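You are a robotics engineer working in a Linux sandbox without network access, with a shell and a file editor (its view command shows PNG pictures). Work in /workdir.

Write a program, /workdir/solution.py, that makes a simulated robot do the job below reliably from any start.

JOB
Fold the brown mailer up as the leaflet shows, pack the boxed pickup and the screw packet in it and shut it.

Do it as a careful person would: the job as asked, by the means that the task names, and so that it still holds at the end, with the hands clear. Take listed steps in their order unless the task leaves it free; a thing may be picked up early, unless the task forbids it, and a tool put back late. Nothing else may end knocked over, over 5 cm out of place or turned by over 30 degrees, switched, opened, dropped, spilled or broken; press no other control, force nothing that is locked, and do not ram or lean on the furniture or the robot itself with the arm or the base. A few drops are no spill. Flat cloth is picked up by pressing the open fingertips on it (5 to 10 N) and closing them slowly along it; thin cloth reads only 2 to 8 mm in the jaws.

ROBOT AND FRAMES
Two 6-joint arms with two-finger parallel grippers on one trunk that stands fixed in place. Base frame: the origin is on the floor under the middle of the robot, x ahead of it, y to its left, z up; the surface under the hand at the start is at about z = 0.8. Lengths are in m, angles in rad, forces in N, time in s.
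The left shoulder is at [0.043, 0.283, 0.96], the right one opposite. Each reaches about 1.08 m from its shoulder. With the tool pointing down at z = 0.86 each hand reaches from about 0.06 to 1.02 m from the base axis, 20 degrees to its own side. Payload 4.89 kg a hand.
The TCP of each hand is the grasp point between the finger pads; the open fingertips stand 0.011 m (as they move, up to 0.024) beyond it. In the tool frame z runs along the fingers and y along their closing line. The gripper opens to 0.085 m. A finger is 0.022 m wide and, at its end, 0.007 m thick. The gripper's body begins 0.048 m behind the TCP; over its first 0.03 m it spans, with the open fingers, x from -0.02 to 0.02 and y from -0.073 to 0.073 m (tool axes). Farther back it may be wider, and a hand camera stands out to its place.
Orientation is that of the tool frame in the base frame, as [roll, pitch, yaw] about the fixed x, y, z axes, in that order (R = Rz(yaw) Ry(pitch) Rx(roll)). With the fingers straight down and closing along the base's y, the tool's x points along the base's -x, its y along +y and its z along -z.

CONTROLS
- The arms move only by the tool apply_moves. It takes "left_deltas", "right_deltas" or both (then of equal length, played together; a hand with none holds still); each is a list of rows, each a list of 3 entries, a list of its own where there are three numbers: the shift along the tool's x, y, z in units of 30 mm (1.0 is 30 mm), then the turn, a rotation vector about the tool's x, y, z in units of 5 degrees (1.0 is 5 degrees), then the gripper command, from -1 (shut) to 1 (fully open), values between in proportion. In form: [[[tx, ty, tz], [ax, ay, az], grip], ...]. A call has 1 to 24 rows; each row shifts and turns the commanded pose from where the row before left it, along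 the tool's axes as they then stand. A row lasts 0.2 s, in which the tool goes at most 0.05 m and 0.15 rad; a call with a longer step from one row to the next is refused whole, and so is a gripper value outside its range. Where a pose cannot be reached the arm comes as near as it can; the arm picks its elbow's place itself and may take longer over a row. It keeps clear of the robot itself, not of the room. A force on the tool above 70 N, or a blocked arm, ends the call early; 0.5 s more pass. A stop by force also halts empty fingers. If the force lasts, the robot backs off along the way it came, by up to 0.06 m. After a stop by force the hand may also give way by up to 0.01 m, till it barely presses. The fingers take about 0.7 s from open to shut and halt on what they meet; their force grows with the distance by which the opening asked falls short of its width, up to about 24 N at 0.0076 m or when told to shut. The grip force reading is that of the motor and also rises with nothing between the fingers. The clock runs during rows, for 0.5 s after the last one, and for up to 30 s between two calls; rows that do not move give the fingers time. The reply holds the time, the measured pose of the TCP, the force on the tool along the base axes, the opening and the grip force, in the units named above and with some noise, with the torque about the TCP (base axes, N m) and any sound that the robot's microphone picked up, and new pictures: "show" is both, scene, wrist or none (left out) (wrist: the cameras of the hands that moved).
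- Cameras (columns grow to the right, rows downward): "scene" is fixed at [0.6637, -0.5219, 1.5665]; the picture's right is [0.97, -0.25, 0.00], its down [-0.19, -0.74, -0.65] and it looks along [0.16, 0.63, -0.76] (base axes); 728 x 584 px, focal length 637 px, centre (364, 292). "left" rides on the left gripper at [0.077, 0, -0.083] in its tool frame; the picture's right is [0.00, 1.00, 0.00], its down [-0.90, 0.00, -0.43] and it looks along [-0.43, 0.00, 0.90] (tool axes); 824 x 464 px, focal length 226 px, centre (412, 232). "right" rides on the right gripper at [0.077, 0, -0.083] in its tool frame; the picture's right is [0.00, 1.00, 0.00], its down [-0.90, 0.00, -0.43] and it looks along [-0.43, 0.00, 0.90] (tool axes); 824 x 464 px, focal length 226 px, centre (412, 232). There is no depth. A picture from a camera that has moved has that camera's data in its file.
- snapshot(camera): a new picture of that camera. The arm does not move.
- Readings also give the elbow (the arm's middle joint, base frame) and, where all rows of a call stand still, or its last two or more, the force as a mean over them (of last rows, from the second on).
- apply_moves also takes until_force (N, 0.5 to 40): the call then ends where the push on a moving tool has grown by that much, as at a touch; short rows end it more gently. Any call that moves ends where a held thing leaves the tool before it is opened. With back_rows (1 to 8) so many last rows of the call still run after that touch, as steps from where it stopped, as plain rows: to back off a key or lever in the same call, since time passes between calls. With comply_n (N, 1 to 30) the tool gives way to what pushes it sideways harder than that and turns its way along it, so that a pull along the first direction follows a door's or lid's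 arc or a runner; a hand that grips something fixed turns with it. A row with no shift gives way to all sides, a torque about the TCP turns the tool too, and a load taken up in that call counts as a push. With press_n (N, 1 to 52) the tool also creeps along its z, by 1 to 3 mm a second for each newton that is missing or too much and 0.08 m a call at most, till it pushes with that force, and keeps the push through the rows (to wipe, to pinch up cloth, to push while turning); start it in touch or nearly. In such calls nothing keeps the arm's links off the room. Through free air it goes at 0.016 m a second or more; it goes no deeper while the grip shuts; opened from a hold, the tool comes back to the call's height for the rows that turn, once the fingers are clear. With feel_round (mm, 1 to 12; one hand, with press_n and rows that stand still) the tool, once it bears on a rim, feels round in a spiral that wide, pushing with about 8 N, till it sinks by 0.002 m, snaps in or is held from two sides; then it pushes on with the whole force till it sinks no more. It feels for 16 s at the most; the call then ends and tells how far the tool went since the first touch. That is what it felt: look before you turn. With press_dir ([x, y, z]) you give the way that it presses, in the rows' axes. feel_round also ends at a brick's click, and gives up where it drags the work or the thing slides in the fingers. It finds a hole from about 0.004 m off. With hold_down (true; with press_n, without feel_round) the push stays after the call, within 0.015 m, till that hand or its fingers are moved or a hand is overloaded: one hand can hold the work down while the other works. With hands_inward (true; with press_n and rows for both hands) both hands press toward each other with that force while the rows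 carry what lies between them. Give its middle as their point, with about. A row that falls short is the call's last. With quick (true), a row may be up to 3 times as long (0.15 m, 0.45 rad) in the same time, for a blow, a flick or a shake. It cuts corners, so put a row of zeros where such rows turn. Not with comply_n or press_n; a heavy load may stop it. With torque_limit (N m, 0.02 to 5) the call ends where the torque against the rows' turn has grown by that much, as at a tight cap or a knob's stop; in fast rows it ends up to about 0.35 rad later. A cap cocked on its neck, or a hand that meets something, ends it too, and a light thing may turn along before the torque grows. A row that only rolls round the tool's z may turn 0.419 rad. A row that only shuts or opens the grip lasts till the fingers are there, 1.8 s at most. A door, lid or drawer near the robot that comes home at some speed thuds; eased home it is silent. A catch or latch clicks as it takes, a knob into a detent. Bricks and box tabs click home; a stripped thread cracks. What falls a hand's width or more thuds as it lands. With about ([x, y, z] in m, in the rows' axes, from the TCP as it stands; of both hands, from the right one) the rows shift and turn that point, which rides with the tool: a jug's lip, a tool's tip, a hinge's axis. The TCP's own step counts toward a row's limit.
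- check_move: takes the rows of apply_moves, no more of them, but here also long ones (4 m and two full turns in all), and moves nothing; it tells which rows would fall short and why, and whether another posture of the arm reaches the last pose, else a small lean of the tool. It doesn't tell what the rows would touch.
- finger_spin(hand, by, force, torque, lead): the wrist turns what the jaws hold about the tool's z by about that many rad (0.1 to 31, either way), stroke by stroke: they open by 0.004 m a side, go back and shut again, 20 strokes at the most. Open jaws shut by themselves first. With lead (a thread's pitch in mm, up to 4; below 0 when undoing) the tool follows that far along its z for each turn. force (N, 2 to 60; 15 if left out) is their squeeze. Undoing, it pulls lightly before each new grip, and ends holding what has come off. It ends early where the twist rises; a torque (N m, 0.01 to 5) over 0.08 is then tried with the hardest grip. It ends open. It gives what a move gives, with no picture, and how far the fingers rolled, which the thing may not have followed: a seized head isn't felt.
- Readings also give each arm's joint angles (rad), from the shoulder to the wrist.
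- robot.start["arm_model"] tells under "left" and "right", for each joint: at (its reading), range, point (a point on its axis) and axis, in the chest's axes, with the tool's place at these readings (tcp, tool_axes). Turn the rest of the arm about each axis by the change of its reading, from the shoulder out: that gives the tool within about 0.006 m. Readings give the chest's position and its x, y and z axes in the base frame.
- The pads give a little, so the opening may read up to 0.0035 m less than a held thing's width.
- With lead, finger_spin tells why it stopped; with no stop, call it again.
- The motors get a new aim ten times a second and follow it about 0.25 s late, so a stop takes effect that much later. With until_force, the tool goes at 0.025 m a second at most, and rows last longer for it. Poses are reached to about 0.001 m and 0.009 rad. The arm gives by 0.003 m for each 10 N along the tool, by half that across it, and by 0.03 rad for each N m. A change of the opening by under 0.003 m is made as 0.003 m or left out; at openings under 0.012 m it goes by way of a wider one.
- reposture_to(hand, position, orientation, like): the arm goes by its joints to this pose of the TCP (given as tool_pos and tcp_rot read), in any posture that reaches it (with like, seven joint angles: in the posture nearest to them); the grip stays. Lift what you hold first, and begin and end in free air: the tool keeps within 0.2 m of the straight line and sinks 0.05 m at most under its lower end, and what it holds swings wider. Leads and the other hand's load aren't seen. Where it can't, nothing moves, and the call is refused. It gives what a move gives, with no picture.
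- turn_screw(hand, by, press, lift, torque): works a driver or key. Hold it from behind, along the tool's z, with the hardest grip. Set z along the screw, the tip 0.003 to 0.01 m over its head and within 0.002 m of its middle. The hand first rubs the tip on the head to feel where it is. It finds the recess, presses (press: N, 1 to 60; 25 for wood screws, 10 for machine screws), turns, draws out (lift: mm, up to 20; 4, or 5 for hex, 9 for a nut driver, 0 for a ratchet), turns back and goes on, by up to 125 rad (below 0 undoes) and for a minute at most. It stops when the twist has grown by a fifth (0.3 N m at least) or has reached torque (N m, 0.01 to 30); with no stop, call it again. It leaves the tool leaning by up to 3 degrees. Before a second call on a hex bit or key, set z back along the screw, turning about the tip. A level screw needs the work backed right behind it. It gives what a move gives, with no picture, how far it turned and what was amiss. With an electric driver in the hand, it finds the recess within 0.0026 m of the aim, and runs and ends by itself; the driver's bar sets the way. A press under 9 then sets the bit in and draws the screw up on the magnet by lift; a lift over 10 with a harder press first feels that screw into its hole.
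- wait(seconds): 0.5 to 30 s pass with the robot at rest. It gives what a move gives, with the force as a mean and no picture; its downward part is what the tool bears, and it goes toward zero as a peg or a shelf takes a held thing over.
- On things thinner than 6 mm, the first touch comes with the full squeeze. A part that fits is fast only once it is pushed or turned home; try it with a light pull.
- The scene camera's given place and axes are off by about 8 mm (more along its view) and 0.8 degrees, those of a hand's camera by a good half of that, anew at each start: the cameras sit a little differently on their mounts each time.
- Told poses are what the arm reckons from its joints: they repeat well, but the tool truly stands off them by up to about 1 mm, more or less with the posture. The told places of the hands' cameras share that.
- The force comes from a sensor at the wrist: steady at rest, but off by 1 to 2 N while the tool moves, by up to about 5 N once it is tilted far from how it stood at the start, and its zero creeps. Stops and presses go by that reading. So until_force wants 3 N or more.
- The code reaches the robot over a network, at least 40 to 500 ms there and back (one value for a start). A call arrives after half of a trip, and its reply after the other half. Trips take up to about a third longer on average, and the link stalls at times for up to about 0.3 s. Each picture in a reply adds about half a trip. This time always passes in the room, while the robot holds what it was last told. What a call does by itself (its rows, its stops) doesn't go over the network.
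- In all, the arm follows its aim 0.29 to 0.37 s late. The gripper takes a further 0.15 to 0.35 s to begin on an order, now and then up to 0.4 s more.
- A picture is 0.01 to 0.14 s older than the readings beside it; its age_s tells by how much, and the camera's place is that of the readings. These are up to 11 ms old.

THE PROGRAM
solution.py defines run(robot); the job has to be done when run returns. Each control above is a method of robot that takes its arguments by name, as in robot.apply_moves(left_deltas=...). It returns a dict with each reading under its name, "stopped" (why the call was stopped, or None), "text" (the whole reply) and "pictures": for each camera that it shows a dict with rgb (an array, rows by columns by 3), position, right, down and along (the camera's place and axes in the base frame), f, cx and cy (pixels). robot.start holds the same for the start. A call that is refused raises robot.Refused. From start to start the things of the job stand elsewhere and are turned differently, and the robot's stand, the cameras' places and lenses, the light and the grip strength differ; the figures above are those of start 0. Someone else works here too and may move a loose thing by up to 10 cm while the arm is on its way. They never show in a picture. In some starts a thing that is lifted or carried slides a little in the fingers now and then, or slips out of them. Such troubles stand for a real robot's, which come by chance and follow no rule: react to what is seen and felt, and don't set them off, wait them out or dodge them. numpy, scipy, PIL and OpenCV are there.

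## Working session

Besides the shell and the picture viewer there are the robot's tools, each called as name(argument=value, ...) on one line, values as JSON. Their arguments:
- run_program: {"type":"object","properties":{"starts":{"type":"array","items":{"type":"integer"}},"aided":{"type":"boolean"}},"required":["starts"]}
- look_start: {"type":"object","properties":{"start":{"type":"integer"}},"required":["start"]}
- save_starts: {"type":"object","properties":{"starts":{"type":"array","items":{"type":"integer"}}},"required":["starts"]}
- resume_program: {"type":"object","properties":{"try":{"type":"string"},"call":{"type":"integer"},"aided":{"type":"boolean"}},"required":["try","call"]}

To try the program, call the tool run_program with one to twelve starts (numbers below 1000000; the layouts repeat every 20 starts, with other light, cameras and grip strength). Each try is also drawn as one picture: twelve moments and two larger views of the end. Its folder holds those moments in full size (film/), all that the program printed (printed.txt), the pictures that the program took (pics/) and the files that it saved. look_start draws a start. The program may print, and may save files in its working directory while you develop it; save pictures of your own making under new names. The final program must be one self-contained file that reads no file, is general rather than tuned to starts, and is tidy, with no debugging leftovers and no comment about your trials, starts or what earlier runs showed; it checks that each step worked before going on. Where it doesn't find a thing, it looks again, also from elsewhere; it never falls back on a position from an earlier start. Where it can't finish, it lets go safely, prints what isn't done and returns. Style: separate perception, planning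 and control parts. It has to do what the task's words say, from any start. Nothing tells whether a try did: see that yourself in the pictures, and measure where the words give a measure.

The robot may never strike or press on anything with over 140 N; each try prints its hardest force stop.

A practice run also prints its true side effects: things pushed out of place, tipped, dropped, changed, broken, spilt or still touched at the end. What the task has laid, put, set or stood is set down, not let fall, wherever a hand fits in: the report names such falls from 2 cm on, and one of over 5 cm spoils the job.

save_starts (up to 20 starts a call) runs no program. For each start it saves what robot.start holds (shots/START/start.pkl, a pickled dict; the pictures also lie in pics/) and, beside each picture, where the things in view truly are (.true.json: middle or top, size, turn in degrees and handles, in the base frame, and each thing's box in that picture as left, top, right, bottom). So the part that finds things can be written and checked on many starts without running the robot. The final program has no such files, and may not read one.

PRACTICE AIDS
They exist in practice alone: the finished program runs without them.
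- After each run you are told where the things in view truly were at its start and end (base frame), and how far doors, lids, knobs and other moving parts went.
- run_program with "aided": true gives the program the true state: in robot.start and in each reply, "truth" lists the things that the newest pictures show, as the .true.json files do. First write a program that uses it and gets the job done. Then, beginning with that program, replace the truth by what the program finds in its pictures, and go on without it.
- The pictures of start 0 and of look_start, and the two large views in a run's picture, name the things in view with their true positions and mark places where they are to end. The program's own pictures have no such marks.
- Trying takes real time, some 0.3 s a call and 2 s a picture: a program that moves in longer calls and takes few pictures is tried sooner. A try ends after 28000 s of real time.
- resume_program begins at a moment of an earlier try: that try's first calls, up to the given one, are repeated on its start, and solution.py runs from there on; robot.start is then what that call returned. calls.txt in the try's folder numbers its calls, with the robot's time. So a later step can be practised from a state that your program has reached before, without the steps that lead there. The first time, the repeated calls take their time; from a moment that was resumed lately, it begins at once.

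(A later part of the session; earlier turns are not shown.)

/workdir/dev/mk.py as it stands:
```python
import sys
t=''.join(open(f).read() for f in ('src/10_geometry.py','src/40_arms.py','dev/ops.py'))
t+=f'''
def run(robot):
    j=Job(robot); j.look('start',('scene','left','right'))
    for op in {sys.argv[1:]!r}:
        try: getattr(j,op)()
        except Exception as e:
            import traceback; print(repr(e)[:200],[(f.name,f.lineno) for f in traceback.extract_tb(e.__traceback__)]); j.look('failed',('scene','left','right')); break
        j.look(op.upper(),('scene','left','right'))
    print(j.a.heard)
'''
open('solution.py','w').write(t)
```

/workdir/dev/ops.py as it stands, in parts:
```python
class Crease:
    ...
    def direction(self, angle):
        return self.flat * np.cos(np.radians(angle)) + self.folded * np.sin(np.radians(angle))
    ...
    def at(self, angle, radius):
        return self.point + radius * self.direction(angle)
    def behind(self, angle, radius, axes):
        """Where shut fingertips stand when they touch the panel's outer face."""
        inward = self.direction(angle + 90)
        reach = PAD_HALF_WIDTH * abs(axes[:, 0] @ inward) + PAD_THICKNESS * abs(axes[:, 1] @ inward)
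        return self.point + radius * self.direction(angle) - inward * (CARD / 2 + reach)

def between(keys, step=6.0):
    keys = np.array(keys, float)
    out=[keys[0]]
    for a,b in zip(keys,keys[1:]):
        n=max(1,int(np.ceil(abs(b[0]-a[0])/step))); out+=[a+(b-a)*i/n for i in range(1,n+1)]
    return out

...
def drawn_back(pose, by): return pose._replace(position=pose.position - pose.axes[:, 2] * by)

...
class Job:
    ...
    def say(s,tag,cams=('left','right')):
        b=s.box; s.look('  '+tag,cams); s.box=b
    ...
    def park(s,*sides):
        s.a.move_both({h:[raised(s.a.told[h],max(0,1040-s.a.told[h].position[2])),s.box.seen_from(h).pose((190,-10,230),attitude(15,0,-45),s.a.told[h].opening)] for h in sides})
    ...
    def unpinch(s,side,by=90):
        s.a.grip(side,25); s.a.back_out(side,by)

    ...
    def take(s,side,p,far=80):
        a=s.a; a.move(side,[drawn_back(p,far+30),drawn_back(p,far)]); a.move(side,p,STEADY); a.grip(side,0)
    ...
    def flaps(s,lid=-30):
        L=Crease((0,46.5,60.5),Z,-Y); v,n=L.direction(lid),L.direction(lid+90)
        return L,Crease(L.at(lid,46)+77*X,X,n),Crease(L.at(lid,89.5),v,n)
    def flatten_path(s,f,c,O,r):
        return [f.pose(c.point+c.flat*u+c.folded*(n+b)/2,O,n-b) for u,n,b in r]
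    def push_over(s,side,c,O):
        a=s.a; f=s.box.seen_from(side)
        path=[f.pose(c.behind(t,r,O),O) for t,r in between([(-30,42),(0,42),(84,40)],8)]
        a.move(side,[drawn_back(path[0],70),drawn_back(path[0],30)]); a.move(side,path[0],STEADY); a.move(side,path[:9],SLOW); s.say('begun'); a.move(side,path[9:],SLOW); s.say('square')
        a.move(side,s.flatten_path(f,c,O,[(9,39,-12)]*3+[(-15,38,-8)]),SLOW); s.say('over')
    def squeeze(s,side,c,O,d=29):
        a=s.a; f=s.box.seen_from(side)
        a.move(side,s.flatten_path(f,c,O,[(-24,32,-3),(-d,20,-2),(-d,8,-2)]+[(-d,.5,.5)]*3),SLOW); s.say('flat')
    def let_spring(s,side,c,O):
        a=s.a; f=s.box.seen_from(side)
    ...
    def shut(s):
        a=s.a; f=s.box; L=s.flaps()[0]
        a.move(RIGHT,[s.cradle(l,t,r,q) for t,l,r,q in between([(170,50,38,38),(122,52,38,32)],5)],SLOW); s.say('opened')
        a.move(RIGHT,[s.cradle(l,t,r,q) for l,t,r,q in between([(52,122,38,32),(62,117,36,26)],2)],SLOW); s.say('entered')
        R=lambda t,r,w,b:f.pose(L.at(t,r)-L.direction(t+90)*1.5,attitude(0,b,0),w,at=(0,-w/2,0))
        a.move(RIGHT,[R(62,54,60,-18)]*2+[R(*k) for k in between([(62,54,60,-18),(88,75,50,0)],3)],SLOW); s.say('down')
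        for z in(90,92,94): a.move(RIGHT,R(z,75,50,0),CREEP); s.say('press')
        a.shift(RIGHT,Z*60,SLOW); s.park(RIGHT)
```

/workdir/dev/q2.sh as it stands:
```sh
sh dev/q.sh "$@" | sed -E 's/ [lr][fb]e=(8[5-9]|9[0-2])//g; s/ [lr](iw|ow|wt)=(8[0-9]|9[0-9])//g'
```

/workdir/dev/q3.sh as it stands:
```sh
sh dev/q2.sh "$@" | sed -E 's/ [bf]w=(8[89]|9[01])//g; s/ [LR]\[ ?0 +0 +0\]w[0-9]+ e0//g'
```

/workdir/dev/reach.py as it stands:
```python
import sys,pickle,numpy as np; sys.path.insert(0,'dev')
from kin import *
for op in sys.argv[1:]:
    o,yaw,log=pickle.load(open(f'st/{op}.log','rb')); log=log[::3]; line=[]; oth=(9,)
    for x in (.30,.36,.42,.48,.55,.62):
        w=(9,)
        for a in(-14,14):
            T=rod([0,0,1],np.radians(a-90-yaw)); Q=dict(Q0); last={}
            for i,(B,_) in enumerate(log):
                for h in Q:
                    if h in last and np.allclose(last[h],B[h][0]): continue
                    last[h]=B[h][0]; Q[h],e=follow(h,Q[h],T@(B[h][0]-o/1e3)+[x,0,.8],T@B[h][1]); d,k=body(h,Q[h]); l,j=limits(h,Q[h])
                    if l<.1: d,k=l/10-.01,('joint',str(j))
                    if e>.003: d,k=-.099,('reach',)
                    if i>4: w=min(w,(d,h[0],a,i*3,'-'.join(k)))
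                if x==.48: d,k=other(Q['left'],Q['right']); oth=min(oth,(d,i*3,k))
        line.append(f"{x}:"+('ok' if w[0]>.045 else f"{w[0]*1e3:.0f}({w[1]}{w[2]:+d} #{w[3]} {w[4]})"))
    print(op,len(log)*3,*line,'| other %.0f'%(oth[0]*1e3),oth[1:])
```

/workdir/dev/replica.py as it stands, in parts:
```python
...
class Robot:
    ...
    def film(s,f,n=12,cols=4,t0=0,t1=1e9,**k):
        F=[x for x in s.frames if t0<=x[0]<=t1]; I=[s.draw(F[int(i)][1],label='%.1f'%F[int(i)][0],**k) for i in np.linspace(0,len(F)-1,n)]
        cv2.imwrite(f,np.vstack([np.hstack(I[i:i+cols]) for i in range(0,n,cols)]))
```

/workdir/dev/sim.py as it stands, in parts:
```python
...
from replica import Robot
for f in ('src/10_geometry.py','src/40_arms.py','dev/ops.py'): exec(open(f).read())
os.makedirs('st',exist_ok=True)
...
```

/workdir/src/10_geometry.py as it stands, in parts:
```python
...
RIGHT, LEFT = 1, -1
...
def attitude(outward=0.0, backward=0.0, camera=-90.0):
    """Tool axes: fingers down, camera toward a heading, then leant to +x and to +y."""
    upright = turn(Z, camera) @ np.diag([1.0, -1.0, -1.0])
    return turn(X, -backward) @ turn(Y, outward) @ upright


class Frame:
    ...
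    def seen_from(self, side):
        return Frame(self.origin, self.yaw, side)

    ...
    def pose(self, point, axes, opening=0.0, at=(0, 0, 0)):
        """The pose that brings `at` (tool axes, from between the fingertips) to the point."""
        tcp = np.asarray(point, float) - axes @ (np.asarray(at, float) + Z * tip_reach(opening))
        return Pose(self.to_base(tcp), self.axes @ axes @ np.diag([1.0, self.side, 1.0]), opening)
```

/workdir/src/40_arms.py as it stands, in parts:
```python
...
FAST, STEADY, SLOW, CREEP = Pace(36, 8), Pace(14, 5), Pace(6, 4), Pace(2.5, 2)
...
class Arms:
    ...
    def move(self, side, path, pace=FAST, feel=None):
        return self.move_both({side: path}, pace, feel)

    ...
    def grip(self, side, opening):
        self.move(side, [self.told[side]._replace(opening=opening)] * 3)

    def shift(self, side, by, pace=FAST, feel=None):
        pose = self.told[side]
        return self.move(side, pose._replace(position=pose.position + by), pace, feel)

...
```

View /workdir/view/s.jpg

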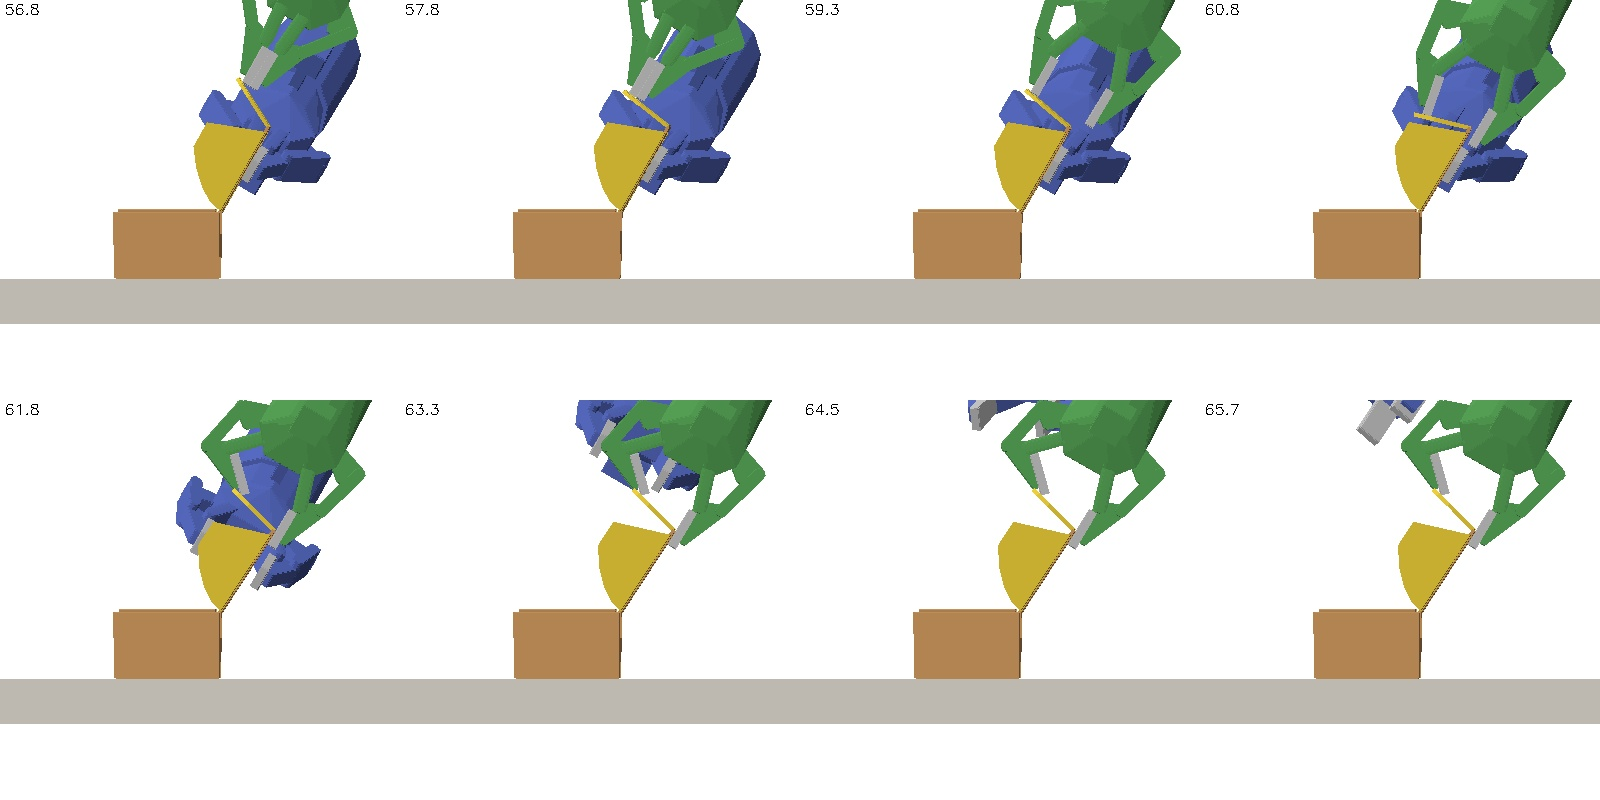

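```bash
cd /workdir && python3 - <<'E'
s=open('dev/ops.py').read()
s=s.replace("between([(-30,42),(0,42),(84,40)],8)","between([(-30,42),(0,42),(84,40),(128,38)],8)")
s=s.replace("""        a.move(side,s.flatten_path(f,c,O,[(9,39,-12)]*3+[(-15,38,-8)]),SLOW)""","""        a.move(side,path[:12:-1]+s.flatten_path(f,c,O,[(20,41,-12)]*3),STEADY); s.say('back')
        a.move(side,s.flatten_path(f,c,O,[(3,41,-12),(-15,36,-5),(-22,31,-2)]),SLOW)""")
s=s.replace("[(-24,32,-3),(-d,20,-2),","[(-d*.5-15,20,-2),")
open('dev/ops.py','w').write(s)
E
echo "sh dev/q3.sh \"\$@\" | sed -E 's/ [LR][+-]pad~(lid|left lid wing|right lid wing|tuck flap) [0-9]*;*//g' | grep -v '^ *\$'" > dev/q4.sh
STIFF=1.25 FILM="n=16,cols=4,az=50,el=30,size=(400,330),scale=950" sh dev/q4.sh P wingR wingL tuck shut | tail -32
```

```text
  held #8 ([535, -30, 802], -91, 0) l=-29
  begun #14 ([533, -29, 802], -92, 0) l=-30 rlw=27 L[ 0 -3  0]w3 e0 R[ 0  3 -2]w0 e1
       R-follower~right lid wing 5;
  square #18 ([535, -28, 802], -91, 0) l=-29 rlw=125 L[-3  1 -1]w3 e1 R[ 4 -1  0]w0 e1
  back #22 ([535, -30, 802], -91, 0) l=-29 rlw=72
  over #26 ([534, -28, 802], -91, 0) l=-29 rlw=130 L[-3  0 -1]w3 e1 R[ 3 -1 -1]w32 e1
  flat #30 ([534, -28, 802], -91, 0) l=-29 rlw=180 L[-2 -1  0]w3 e0 R[2 1 1]w3 e1
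WINGR #36 ([534, -28, 802], -91, 0) l=-29 rlw=180 R[0 0 1]w3 e0
  begun #42 ([531, -30, 802], -89, 0) llw=24 l=-29 rlw=180 L[ 0  2 -1]w0 e0 R[ 0 -2  0]w3 e0
       L+follower~left lid wing 3;
  square #46 ([532, -31, 802], -90, 0) llw=125 l=-29 rlw=180 L[-5  0  1]w0 e1 R[ 5  0 -1]w3 e1
       L+follower~left lid wing 3;
  back #50 ([532, -30, 802], -90, 0) llw=71 l=-29 rlw=180
  over #54 ([533, -30, 802], -90, 0) llw=131 l=-29 rlw=180 L[-4  0  1]w32 e1 R[ 3  0 -1]w3 e1
  flat #58 ([532, -30, 802], -90, 0) llw=180 l=-29 rlw=180 L[-1 -1  3]w3 e1 R[1 0 2]w3 e0
WINGL #64 ([533, -30, 802], -91, 0) llw=180 l=-29 rlw=91 L[-1  1  2]w3 e0
  begun #70 ([532, -29, 802], -91, 0) llw=180 l=-28 rlw=91 tf=27 L[-2 -6  5]w3 e1 R[0 5 3]w0 e1
       R+follower~tuck flap 5;
  square #74 ([532, -29, 802], -91, 0) llw=180 l=-29 rlw=91 tf=124 L[0 0 1]w3 e0 R[0 1 7]w0 e2
  back #78 ([532, -29, 802], -91, 0) llw=180 l=-29 rlw=91 tf=69 L[0 0 2]w3 e0
  over #82 ([532, -29, 802], -91, 0) llw=180 l=-29 rlw=91 tf=125 L[-1 -3  2]w3 e1 R[0 4 6]w32 e2
  free #88 ([531, -29, 802], -91, 0) llw=140 l=-29 rlw=91 tf=124 R[ 0  1 10]w32 e3
  flat #92 ([530, -29, 802], -91, 0) llw=211 l=-31 rlw=91 tf=180 R[0 0 5]w3 e2
  swung #97 ([531, -29, 802], -91, 0) llw=211 l=51 rlw=91 tf=180 R[ 0 -4  8]w3 e3
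TUCK #100 ([531, -29, 802], -91, 0) llw=211 l=51 rlw=91 tf=180 R[ 0 -4  8]w3 e3
  opened #104 ([532, -29, 802], -91, 0) llw=135 l=49 rlw=91 tf=121 R[ 0 -1  7]w37 e2
  entered #108 ([531, -29, 802], -91, 0) llw=129 l=59 rlw=91 tf=119 R[0 1 5]w36 e1
  down #112 ([511, -29, 802], -91, 0) llw=91 l=85 rlw=91 tf=94 R[0 1 4]w49 e1
  press #116 ([510, -29, 802], -91, 0) llw=91 l=87 rlw=91 tf=92 R[0 1 4]w49 e1
  press #120 ([510, -29, 802], -91, 0) llw=91 l=90 rlw=91 tf=91 R[0 0 5]w49 e2
  press #124 ([510, -29, 802], -91, 0) llw=91 l=93 rlw=91 tf=91 R[0 1 6]w49 e2
SHUT #129 ([507, -29, 802], -91, 0) llw=91 l=46 rlw=91 tf=91
```

```bash
cd /workdir && python3 - <<'E'
s=open('dev/ops.py').read()
s=s.replace("""        a.move(side,s.flatten_path(f,c,O,[(3,41,-12),(-15,36,-5),(-22,31,-2)]),SLOW); s.say('over')
    def squeeze(s,side,c,O,d=29):
        a=s.a; f=s.box.seen_from(side)
""","""    def squeeze(s,side,c,O,d=29):
        a=s.a; f=s.box.seen_from(side)
        a.move(side,s.flatten_path(f,c,O,[(3,39,-16),(-15,35,-6),(-22,31,-2)]),SLOW); s.say('over')
""").replace("[(20,41,-12)]*3","[(24,38,-14)]*3")
s=s.replace("[R(62,54,60,-18)]*2+[R(*k) for k in between([(62,54,60,-18),(88,75,50,0)],3)]","[R(62,54,60,-18)]*2+[R(*k) for k in between([(62,54,60,-18),(88,54,64,0)],3)]")
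s=s.replace("""        for z in(90,92,94): a.move(RIGHT,R(z,75,50,0),CREEP); s.say('press')
""","""        for z in(90,93): a.move(RIGHT,R(z,54,64,0),CREEP); s.say('press')
""")
open('dev/ops.py','w').write(s)
E
STIFF=1.25 FILM="n=12,cols=4,az=89,el=0,size=(400,330),scale=950,t0=T+10" sh dev/q4.sh wingL tuck shut | tail -12; python3 dev/reach.py wingR wingL tuck shut; python3 dev/mk.py wingR wingL tuck shut
```

```text
  back #16 ([532, -29, 802], -91, 0) llw=180 l=-29 rlw=91 tf=64 L[0 0 1]w3 e0
  free #22 ([533, -45, 802], -96, 0) llw=91 l=-26 rlw=91 tf=62
  over #26 ([533, -46, 802], -96, 0) llw=91 l=-26 rlw=91 tf=127 R[-1  1  7]w32 e2
  flat #30 ([527, -50, 802], -91, 0) llw=91 l=-30 rlw=91 tf=180 R[-1 -1  6]w3 e2
  swung #35 ([531, -50, 802], -91, 0) llw=91 l=50 rlw=91 tf=180 R[-1 -3  9]w3 e3
TUCK #38 ([531, -50, 802], -91, 0) llw=91 l=50 rlw=91 tf=180 R[-1 -3  9]w3 e3
  opened #42 ([532, -71, 802], -91, 0) llw=91 l=50 rlw=91 tf=122 R[-1  1  5]w36 e1
  entered #46 ([530, -71, 802], -91, 0) llw=91 l=59 rlw=91 tf=121 R[0 2 3]w35 e1
  down #50 ([512, -71, 802], -89, 0) llw=91 l=53 rlw=91 tf=101 R[0 1 2]w62 e1
  press #54 ([512, -71, 802], -89, 0) llw=91 l=54 rlw=91 tf=101 R[0 0 3]w62 e1
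  press #58 ([512, -71, 802], -89, 0) llw=91 l=56 rlw=91 tf=100 R[0 0 7]w62 e2
SHUT #63 ([508, -71, 802], -88, 0) llw=91 l=35 rlw=91 tf=91
wingR 117 0.3:-0(r-14 #69 joint-2) 0.36:ok 0.42:ok 0.48:ok 0.55:-7(l-14 #105 joint-2) 0.62:-99(l-14 #15 reach) | other 41 (96, ('fingers', 'fingers'))
wingL 114 0.3:-0(l+14 #51 joint-2) 0.36:ok 0.42:ok 0.48:ok 0.55:ok 0.62:ok | other 106 (75, ('fingers', 'fingers'))
tuck 138 0.3:23(r-14 #135 cam-fore) 0.36:18(r-14 #135 cam-fore) 0.42:18(r-14 #135 cam-fore) 0.48:20(r-14 #135 cam-fore) 0.55:-228(r+14 #135 joint-2) 0.62:-214(r+14 #135 joint-2) | other 49 (42, ('cam', 'cam'))
shut 57 0.3:ok 0.36:ok 0.42:ok 0.48:ok 0.55:ok 0.62:ok | other 112 (48, ('knuckle', 'cam'))
```

```bash
cd /workdir && python3 - <<'E'
s=open('dev/ops.py').read()
i=s.index('    def push_over(')
s=s[:i]+'''    def push_over(s,side,c,O,lead):
        a=s.a; f=s.box.seen_from(side)
        path=[f.pose(c.behind(t,r,O),O) for t,r in between([(64,41),(128,38)],8)]
        a.move(side,[drawn_back(lead[0],60),drawn_back(lead[0],30)]); a.move(side,lead[0],STEADY); a.move(side,lead,SLOW); s.say('begun'); a.move(side,path,SLOW); s.say('square')
        a.move(side,path[::-1]+s.flatten_path(f,c,O,[(28,38,38),(28,38,-14)]),STEADY); a.move(side,s.flatten_path(f,c,O,[(-3,38,-14)]),SLOW); s.say('again')
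    def squeeze(s,side,c,O,d=29):
        a=s.a; f=s.box.seen_from(side)
        a.move(side,s.flatten_path(f,c,O,[(-15,35,-6),(-22,31,-2)]),SLOW); s.say('over')
        a.move(side,s.flatten_path(f,c,O,[(-d*.5-15,20,-2),(-d,8,-2)]+[(-d,.5,.5)]*3),SLOW); s.say('flat')
    def let_spring(s,side,c,O):
        a=s.a; f=s.box.seen_from(side); a.grip(side,85)
        a.move(side,s.flatten_path(f,c,O,[(-18,60,-25),(45,60,-25)]),STEADY)
    def wing_lead(s,side,c,O): return [s.box.seen_from(side).pose(c.behind(t,42,O),O) for t, in between([(-30,),(56,)],8)]
    def wingR(s):
        a=s.a; L,c,_=s.flaps(); p=s.box.seen_from(LEFT).pose(L.at(-30,62)+45*X,attitude(50,30,-180),60)
        s.take(LEFT,p,75); s.say('held'); O=attitude(68,30,-180)
        s.push_over(RIGHT,c,O,s.wing_lead(RIGHT,c,O)); s.squeeze(RIGHT,c,O); s.unpinch(LEFT,90)
    def wingL(s):
        L,c,_=s.flaps(); O=attitude(68,30,-180); s.push_over(LEFT,c,O,s.wing_lead(LEFT,c,O)); s.squeeze(LEFT,c,O); s.let_spring(RIGHT,c,O); s.park(RIGHT)
    TL,TC=20,-180
    def tuck(s):
        a=s.a; L,w,c=s.flaps(); O=attitude(s.TL,30,s.TC); f=s.box; U=attitude(s.TL,5,s.TC)
        lead=[f.pose(c.at(t,52)+(0,12,-14),U) for t, in between([(-22,),(28,)],8)]+[f.pose(c.behind(t,42,U),U) for t in(38,46)]
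        s.push_over(RIGHT,c,O,lead); s.let_spring(LEFT,w,attitude(68,30,-180)); s.park(LEFT); s.say('free'); s.squeeze(RIGHT,c,O,35)
        Q=lambda t,w:f.pose(L.at(t,55)+L.direction(t+90)*.5,attitude(s.TL,-t,s.TC),w)
        a.move(RIGHT,[Q(t,0) for t, in between([(-30,),(12,)])],SLOW); s.say('half'); a.move(RIGHT,[Q(t,0) for t, in between([(12,),(50,)])],SLOW); s.say('swung'); s.shut()
    def cradle(s,lid,tuck,rear=38,front=30):
        L,_,c=s.flaps(lid); A=L.at(lid,89.5-rear)-c.folded*1.5; B=c.at(tuck,front)-c.direction(tuck+90)*1.5; d=A-B
        return s.box.pose((A+B)/2,attitude(s.TL,-np.degrees(np.arctan2(d[2],d[1])),s.TC),np.linalg.norm(d),at=(0,0,4))
    def shut(s):
        a=s.a; f=s.box; L=s.flaps()[0]
        a.move(RIGHT,[s.cradle(l,t,r,q) for t,l,r,q in between([(174,50,37,37),(122,53,37,34)],4)],CREEP); s.say('opened')
        a.move(RIGHT,[s.cradle(l,t,r,q) for l,t,r,q in between([(53,122,37,34),(60,120,37,32),(68,108,37,24)],2)],CREEP); s.say('entered')
        R=lambda t,r,w,b:f.pose(L.at(t,r)-L.direction(t+90)*1.5,attitude(s.TL,b,s.TC),w,at=(0,w/2*(1 if s.TC else -1),4))
        a.move(RIGHT,[R(*k) for k in between([(68,53,40,-16),(72,53,50,-10),(90,53,54,0)],1.5)],CREEP); s.say('down')
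        for z in(92,94): a.move(RIGHT,R(z,53,54,0),CREEP); s.say('press')
        a.shift(RIGHT,Z*40,SLOW); s.say('up'); s.park(RIGHT)
'''
open('dev/ops.py','w').write(s)
E
STIFF=1.25 FILM="n=12,cols=4,az=89,el=0,size=(400,330),scale=950,t0=T+10" sh dev/q4.sh P wingR wingL tuck | grep -v '^       ' ; python3 dev/reach.py wingR wingL tuck; python3 dev/mk.py wingR wingL tuck
```

```text
start #2 ([535, -30, 802], -91, 0) l=-28
  held #8 ([535, -30, 802], -91, 0) l=-29
  begun #14 ([533, -27, 802], -93, 0) l=-30 rlw=50 L[-3 -1  0]w3 e1 R[ 3  0 -1]w0 e1
  square #18 ([534, -27, 802], -92, 0) l=-30 rlw=125 L[-4  1 -1]w3 e1 R[ 4 -1  0]w0 e1
  again #23 ([534, -28, 802], -91, 0) l=-29 rlw=100 L[-2  0 -1]w3 e0 R[2 0 0]w51 e1
  over #27 ([534, -28, 802], -92, 0) l=-30 rlw=130 L[-4  1 -1]w3 e1 R[ 4 -1  0]w32 e1
  flat #31 ([534, -28, 802], -91, 0) l=-29 rlw=180 L[-3 -1  1]w3 e0 R[1 0 1]w3 e0
WINGR #36 ([534, -28, 802], -91, 0) l=-29 rlw=180 R[0 0 1]w3 e0
  begun #42 ([531, -30, 802], -89, 0) llw=49 l=-30 rlw=180 L[-2  2 -2]w0 e1 R[ 1 -2  1]w3 e1
  square #46 ([532, -32, 802], -90, 0) llw=125 l=-29 rlw=180 L[-4 -1  1]w0 e1 R[5 0 0]w3 e1
  again #51 ([532, -30, 802], -90, 0) llw=100 l=-29 rlw=180 L[-2  0  1]w51 e1 R[2 0 0]w3 e0
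  over #55 ([532, -31, 802], -90, 0) llw=131 l=-29 rlw=180 L[-4  0  1]w32 e1 R[ 4  0 -1]w3 e1
  flat #59 ([532, -30, 802], -90, 0) llw=180 l=-29 rlw=180 L[-2 -1  3]w3 e1 R[1 0 3]w3 e1
WINGL #66 ([533, -30, 802], -90, 0) llw=180 l=-29 rlw=91 L[-1 -1  4]w3 e0
  begun #72 ([530, -27, 802], -93, 0) llw=180 l=-28 rlw=91 tf=45 L[-2 -4  3]w3 e1 R[0 4 1]w0 e1
  square #76 ([529, -27, 802], -93, 0) llw=180 l=-29 rlw=91 tf=125 L[ 1 -4  1]w3 e1 R[0 4 8]w0 e2
  again #81 ([530, -28, 802], -92, 0) llw=180 l=-29 rlw=91 tf=100 L[ 0 -1 -1]w3 e0 R[1 1 4]w51 e1
  free #88 ([531, -28, 802], -93, 0) llw=91 l=-28 rlw=91 tf=99 R[0 0 4]w51 e1
  over #92 ([531, -28, 802], -94, 0) llw=91 l=-28 rlw=91 tf=131 R[0 1 7]w32 e2
  flat #96 ([528, -32, 802], -90, 0) llw=91 l=-30 rlw=91 tf=180 R[ 0 -1  6]w3 e1
  half #100 ([530, -32, 802], -90, 0) llw=91 l=10 rlw=91 tf=180 R[ 1 -3  7]w3 e2
  swung #104 ([532, -32, 802], -90, 0) llw=91 l=50 rlw=91 tf=180 R[ 0 -3  7]w3 e2
  opened #108 ([531, -33, 802], -90, 0) llw=91 l=49 rlw=91 tf=126 R[0 0 5]w36 e1
  entered #112 ([531, -33, 802], -90, 0) llw=91 l=65 rlw=91 tf=114 R[1 0 6]w39 e2
  down #116 ([526, -36, 802], -91, 0) llw=91 l=75 rlw=91 tf=101 R[-1  1  3]w53 e1
  press #120 ([520, -39, 802], -92, 0) llw=91 l=65 rlw=91 tf=105 R[-1  1  2]w53 e1
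  press #124 ([520, -40, 802], -92, 0) llw=91 l=65 rlw=91 tf=105 R[-1  1  7]w54 e2
  up #128 ([516, -38, 802], -92, 0) llw=91 l=45 rlw=91 tf=92 R[0 1 0]w53 e0
TUCK #132 ([516, -38, 802], -92, 0) llw=91 l=39 rlw=91 tf=91
wingR 126 0.3:-0(r-14 #84 joint-2) 0.36:ok 0.42:ok 0.48:ok 0.55:ok 0.62:ok | other 96 (114, ('fingers', 'fingers'))
wingL 102 0.3:-0(l+14 #36 joint-2) 0.36:ok 0.42:ok 0.48:ok 0.55:ok 0.62:ok | other 106 (66, ('fingers', 'fingers'))
tuck 228 0.3:45(r-14 #150 cam-fore) 0.36:ok 0.42:ok 0.48:ok 0.55:ok 0.62:-99(r+14 #69 reach) | other 58 (78, ('fingers', 'fingers'))
```

```bash
cd /workdir && python3 - <<'E'
s=open('dev/ops.py').read()
s=s.replace("[(68,53,40,-16),(72,53,50,-10),(90,53,54,0)]","[(68,53,40,-16),(72,53,52,-20),(90,53,62,-32)]").replace("R(z,53,54,0)","R(z,53,62,-32)")
open('dev/ops.py','w').write(s)
E
STIFF=1.25 sh dev/q4.sh wingL tuck | tail -8 ; python3 dev/mk.py wingR wingL tuck
```

```text
  swung #40 ([532, -32, 802], -90, 0) llw=91 l=50 rlw=91 tf=180 R[ 0 -3  8]w3 e2
  opened #44 ([531, -33, 802], -90, 0) llw=91 l=49 rlw=91 tf=126 R[0 1 5]w36 e1
  entered #48 ([531, -33, 802], -90, 0) llw=91 l=65 rlw=91 tf=114 R[1 0 6]w39 e2
  down #52 ([531, -33, 802], -91, 0) llw=91 l=88 rlw=91 tf=92 R[ 1 -1  5]w61 e1
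  press #56 ([531, -33, 802], -91, 0) llw=91 l=90 rlw=91 tf=91 R[ 1 -1  5]w61 e1
  press #60 ([531, -33, 802], -91, 0) llw=91 l=92 rlw=91 tf=91 R[ 1 -1  4]w61 e1
  up #64 ([526, -33, 802], -92, 0) llw=91 l=52 rlw=91 tf=91
TUCK #68 ([526, -33, 802], -92, 0) llw=91 l=45 rlw=91 tf=91
```

resume_program(try="035_start13", call=371, aided=true)

```text
start 13: the program ran to its end; ended at 765 s after 108 calls; force stops 0; side effects: none; picture: runs/036_start13/film.png
truly, at the start (base frame, m): brown mailer middle [0.629, -0.102, 0.801], turned -83.0 degrees; boxed pickup middle [0.871, 0.053, 0.809], turned -164.0 degrees; brown mailer inside top [0.633, -0.101, 0.803], turned -83.0 degrees; screw packet middle [0.763, -0.382, 0.808], turned -101.0 degrees; brown mailer right front ear middle [0.567, -0.215, 0.801], turned to -0.0 degrees (shut 90.0, open 0.0); brown mailer right inner wall middle [0.65, -0.283, 0.801], turned to -0.0 degrees (shut 90.0, open 0.0); brown mailer right wall top middle [0.647, -0.252, 0.801], turned to -0.0 degrees (shut 90.0, open 0.0); brown mailer right outer wall middle [0.643, -0.219, 0.801], turned to -0.0 degrees (shut 90.0, open 0.0); brown mailer front wall middle [0.554, -0.11, 0.801], turned to -0.0 degrees (shut 90.0, open 0.0); brown mailer right back ear middle [0.715, -0.197, 0.801], turned to 0.0 degrees (shut 90.0, open 0.0); felt polishing block middle [0.539, -0.557, 0.818], turned -104.0 degrees; brown mailer back wall middle [0.705, -0.093, 0.801], turned to -0.0 degrees (shut 90.0, open 0.0); brown mailer right lid wing middle [0.79, -0.182, 0.801], turned to 0.0 degrees (shut 90.0, open 0.0); brown mailer left front ear middle [0.543, -0.006, 0.801], turned to -0.0 degrees (shut 90.0, open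 0.0); brown mailer left outer wall middle [0.616, 0.015, 0.801], turned to -0.0 degrees (shut 90.0, open 0.0); brown mailer lid middle [0.779, -0.084, 0.801], turned to -0.0 degrees (shut 90.0, open 0.0)
truly, at the end (base frame, m): brown mailer left wall top middle [0.563, 0.048, 0.861], turned to 80.6 degrees (shut 90.0, open 0.0); brown mailer right wall top middle [0.549, -0.122, 0.861], turned to 80.9 degrees (shut 90.0, open 0.0); brown mailer left outer wall middle [0.564, 0.051, 0.831], turned to 89.6 degrees (shut 90.0, open 0.0); brown mailer left lid wing middle [0.564, 0.035, 0.839], turned to 103.3 degrees (shut 90.0, open 0.0); brown mailer left inner wall middle [0.563, 0.044, 0.833], turned to 98.6 degrees (shut 90.0, open 0.0); brown mailer right outer wall middle [0.549, -0.125, 0.831], turned to 89.6 degrees (shut 90.0, open 0.0); brown mailer right lid wing middle [0.551, -0.109, 0.839], turned to 103.2 degrees (shut 90.0, open 0.0); brown mailer right inner wall middle [0.549, -0.118, 0.833], turned to 98.4 degrees (shut 90.0, open 0.0); brown mailer lid middle [0.556, -0.037, 0.859], turned to 90.3 degrees (shut 90.0, open 0.0); brown mailer tuck flap middle [0.512, -0.033, 0.832], turned to 89.3 degrees (shut 90.0, open 0.0); brown mailer front wall middle [0.509, -0.033, 0.831], turned to 89.2 degrees (shut 90.0, open 0.0); brown mailer back wall middle [0.602, -0.041, 0.831], turned to 91.2 degrees (shut 90.0, open 0.0); cloths drawer middle [0.452, -0.277, 0.671], slid to 0.0 (shut 0.0, open 0.336); felt polishing block middle [0.539, -0.557, 0.818], turned -104.0 degrees
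truly, parts that move: brown mailer right front ear turns from 90 (shut) to 0 (open) degrees: -0 at the start, -0 to 89.4 on the way, 89.4 at the end; brown mailer right inner wall turns from 90 (shut) to 0 (open) degrees: -0 at the start, -0 to 98.4 on the way, 98.4 at the end; brown mailer right wall top turns from 90 (shut) to 0 (open) degrees: -0 at the start, -0 to 80.9 on the way, 80.9 at the end; brown mailer right outer wall turns from 90 (shut) to 0 (open) degrees: -0 at the start, -0 to 89.6 on the way, 89.6 at the end; brown mailer front wall turns from 90 (shut) to 0 (open) degrees: -0 at the start, -0 to 89.5 on the way, 89.2 at the end; brown mailer right back ear turns from 90 (shut) to 0 (open) degrees: 0 at the start, 0 to 89.4 on the way, 89.4 at the end; brown mailer back wall turns from 90 (shut) to 0 (open) degrees: -0 at the start, -0 to 91.3 on the way, 91.2 at the end; brown mailer right lid wing turns from 90 (shut) to 0 (open) degrees: 0 at the start, 0 to 172 on the way, 103.2 at the end
0 lwt=81 l=-30 riw=98 rlw=172 row=90 rwt=81 L[1 3 1]w34 e0 R[1 0 2]w7 e0
  flat #49 ([537, -30, 802], -93, 0) liw=99 llw=172 low=90 lwt=81 l=-30 riw=98 rlw=172 row=90 rwt=81 L[-3  1  2]w7 e1 R[5 1 2]w7 e2
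WINGL #56 ([537, -32, 801], -92, 0) bw=90 fw=90 liw=99 llw=172 low=90 lwt=81 l=-31 riw=98 rlw=104 rwt=81 L[1 3 4]w7 e1 R[ 1 -1  0]w85 e0
  begun #61 ([537, -32, 802], -93, 0) bw=90 fw=90 liw=99 llw=172 low=90 lwt=81 l=-30 riw=98 rlw=104 rwt=81 tf=45 L[ 2 -1  6]w7 e2 R[0 4 0]w0 e2
  square #64 ([537, -32, 801], -93, 0) bw=90 fw=90 liw=99 llw=172 low=90 lwt=81 l=-31 riw=98 rlw=104 rwt=81 tf=116 L[3 1 5]w7 e1 R[-1  4 12]w0 e4
  again #68 ([537, -32, 801], -93, 0) bw=90 fw=90 liw=99 llw=172 low=90 lwt=81 l=-31 riw=98 rlw=104 row=90 rwt=81 tf=101 L[2 2 4]w7 e1 R[0 2 4]w52 e1
  free #74 ([537, -32, 801], -93, 0) bw=90 fw=90 llw=104 low=90 lwt=81 l=-31 riw=98 rlw=104 rwt=81 tf=101 L[-1  0  0]w85 e1 R[0 1 4]w53 e1
  over #77 ([537, -32, 801], -93, 0) bw=91 fw=90 llw=104 low=90 lwt=81 l=-32 riw=98 rlw=104 rwt=81 tf=116 L[0 0 0]w85 e1 R[ 0  3 24]w36 e9
  flat #80 ([537, -32, 802], -93, 0) bw=91 fw=90 llw=104 low=90 lwt=81 l=-36 riw=98 rlw=104 rwt=81 tf=116 L[0 0 0]w85 e2 R[-3  1 58]w36 e23
  half #83 ([583, -34, 801], -92, 0) bw=90 fw=90 liw=99 llw=103 low=90 lwt=81 l=41 riw=98 rlw=103 rwt=81 tf=116 L[-1  0  0]w85 e1 R[0 1 1]w24 e1
  swung #86 ([593, -34, 814], -92, 16) bw=91 fw=90 liw=99 llw=103 low=90 lwt=81 l=58 riw=98 rlw=103 rwt=81 tf=116 L[-1  0  0]w85 e1 R[1 0 1]w22 e0
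  opened #89 ([564, -36, 801], -94, 0) bw=91 fw=89 liw=99 llw=103 low=90 lwt=81 l=63 riw=98 rlw=103 row=90 rwt=81 tf=106 L[-1  0  0]w85 e1 R[0 0 3]w36 e1
  entered #92 ([561, -37, 801], -95, 0) bw=91 fw=89 liw=99 llw=103 lwt=81 l=72 riw=98 rlw=103 row=90 rwt=81 tf=103 L[-1  0  0]w85 e1 R[1 0 3]w39 e1
  down #95 ([556, -37, 801], -95, 0) bw=91 fw=89 liw=99 llw=103 lwt=81 l=87 riw=98 rlw=103 row=90 rwt=81 tf=92 L[0 0 0]w85 e1 R[ 0 -1  3]w63 e1
  press #98 ([556, -37, 801], -95, 0) bw=91 fw=89 liw=99 llw=103 lwt=81 l=88 riw=98 rlw=103 row=90 rwt=81 tf=91 L[-1  0  0]w85 e1 R[0 0 3]w63 e1
  press #101 ([556, -37, 801], -95, 0) bw=91 fw=89 liw=99 llw=103 lwt=81 l=90 riw=98 rlw=103 row=90 rwt=81 tf=90 L[-1  0  1]w85 e1 R[1 0 3]w63 e1
  up #104 ([556, -37, 801], -95, 0) bw=91 fw=89 liw=99 llw=103 lwt=81 l=90 riw=98 rlw=103 row=90 rwt=81 tf=89 L[-1  0  0]w85 e1 R[1 0 0]w63 e1
TUCK #108  bw=91 fw=89 liw=99 llw=103 low=90 lwt=81 l=90 riw=98 rlw=103 row=90 rwt=81 tf=89 L[-1  0  0]w85 e1 R[0 0 1]w63 e1
[]
```

```bash
cd /workdir && head -16 runs/036_start13/printed.txt | sed -E 's/ [lr](iw|ow|wt)=[0-9]+//g'; python3 -c "
import cv2; im=cv2.imread('runs/036_start13/film.png'); cv2.imwrite('view/a.jpg',im)"
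```

```text
start #3 ([536, -31, 801], -92, 0) fw=89 l=-29 L[0 0 1]w40 e0 R[1 0 1]w64 e0
  held #8 ([536, -31, 802], -92, 0) bw=89 fw=89 l=-29 L[0 1 1]w3 e1 R[0 0 1]w64 e0
  begun #13 ([535, -30, 802], -93, 0) bw=89 l=-29 rlw=50 L[1 1 1]w3 e1 R[2 2 1]w0 e1
  square #16 ([536, -30, 802], -92, 0) bw=89 l=-29 rlw=122 L[0 2 1]w3 e0 R[2 0 3]w0 e1
  again #20 ([536, -30, 802], -92, 0) bw=89 l=-29 rlw=100 L[0 2 1]w3 e0 R[2 0 2]w52 e1
  over #23 ([536, -30, 802], -92, 0) bw=89 l=-29 rlw=129 L[0 2 1]w3 e0 R[ 3 -1  1]w33 e1
  flat #26 ([536, -30, 802], -92, 0) bw=89 l=-30 rlw=172 L[-1  4  1]w3 e1 R[ 3 -3  4]w7 e1
WINGR #31 ([537, -29, 802], -93, 0) bw=89 fw=89 l=-30 rlw=172 L[1 1 1]w25 e0 R[ 1 -1  3]w7 e0
  begun #36 ([536, -29, 801], -92, 0) bw=90 llw=53 l=-30 rlw=172 L[1 3 0]w0 e1 R[ 0 -1  4]w7 e0
  square #39 ([537, -29, 802], -92, 0) bw=90 llw=124 l=-30 rlw=172 L[-1  2  1]w0 e1 R[1 1 2]w7 e0
  again #43 ([537, -29, 802], -93, 0) llw=102 l=-30 rlw=172 L[0 2 1]w52 e1 R[1 0 2]w7 e0
  over #46 ([537, -29, 802], -93, 0) llw=130 l=-30 rlw=172 L[1 3 1]w34 e0 R[1 0 2]w7 e0
  flat #49 ([537, -30, 802], -93, 0) llw=172 l=-30 rlw=172 L[-3  1  2]w7 e1 R[5 1 2]w7 e2
WINGL #56 ([537, -32, 801], -92, 0) bw=90 fw=90 llw=172 l=-31 rlw=104 L[1 3 4]w7 e1 R[ 1 -1  0]w85 e0
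  begun #61 ([537, -32, 802], -93, 0) bw=90 fw=90 llw=172 l=-30 rlw=104 tf=45 L[ 2 -1  6]w7 e2 R[0 4 0]w0 e2
  square #64 ([537, -32, 801], -93, 0) bw=90 fw=90 llw=172 l=-31 rlw=104 tf=116 L[3 1 5]w7 e1 R[-1  4 12]w0 e4
```

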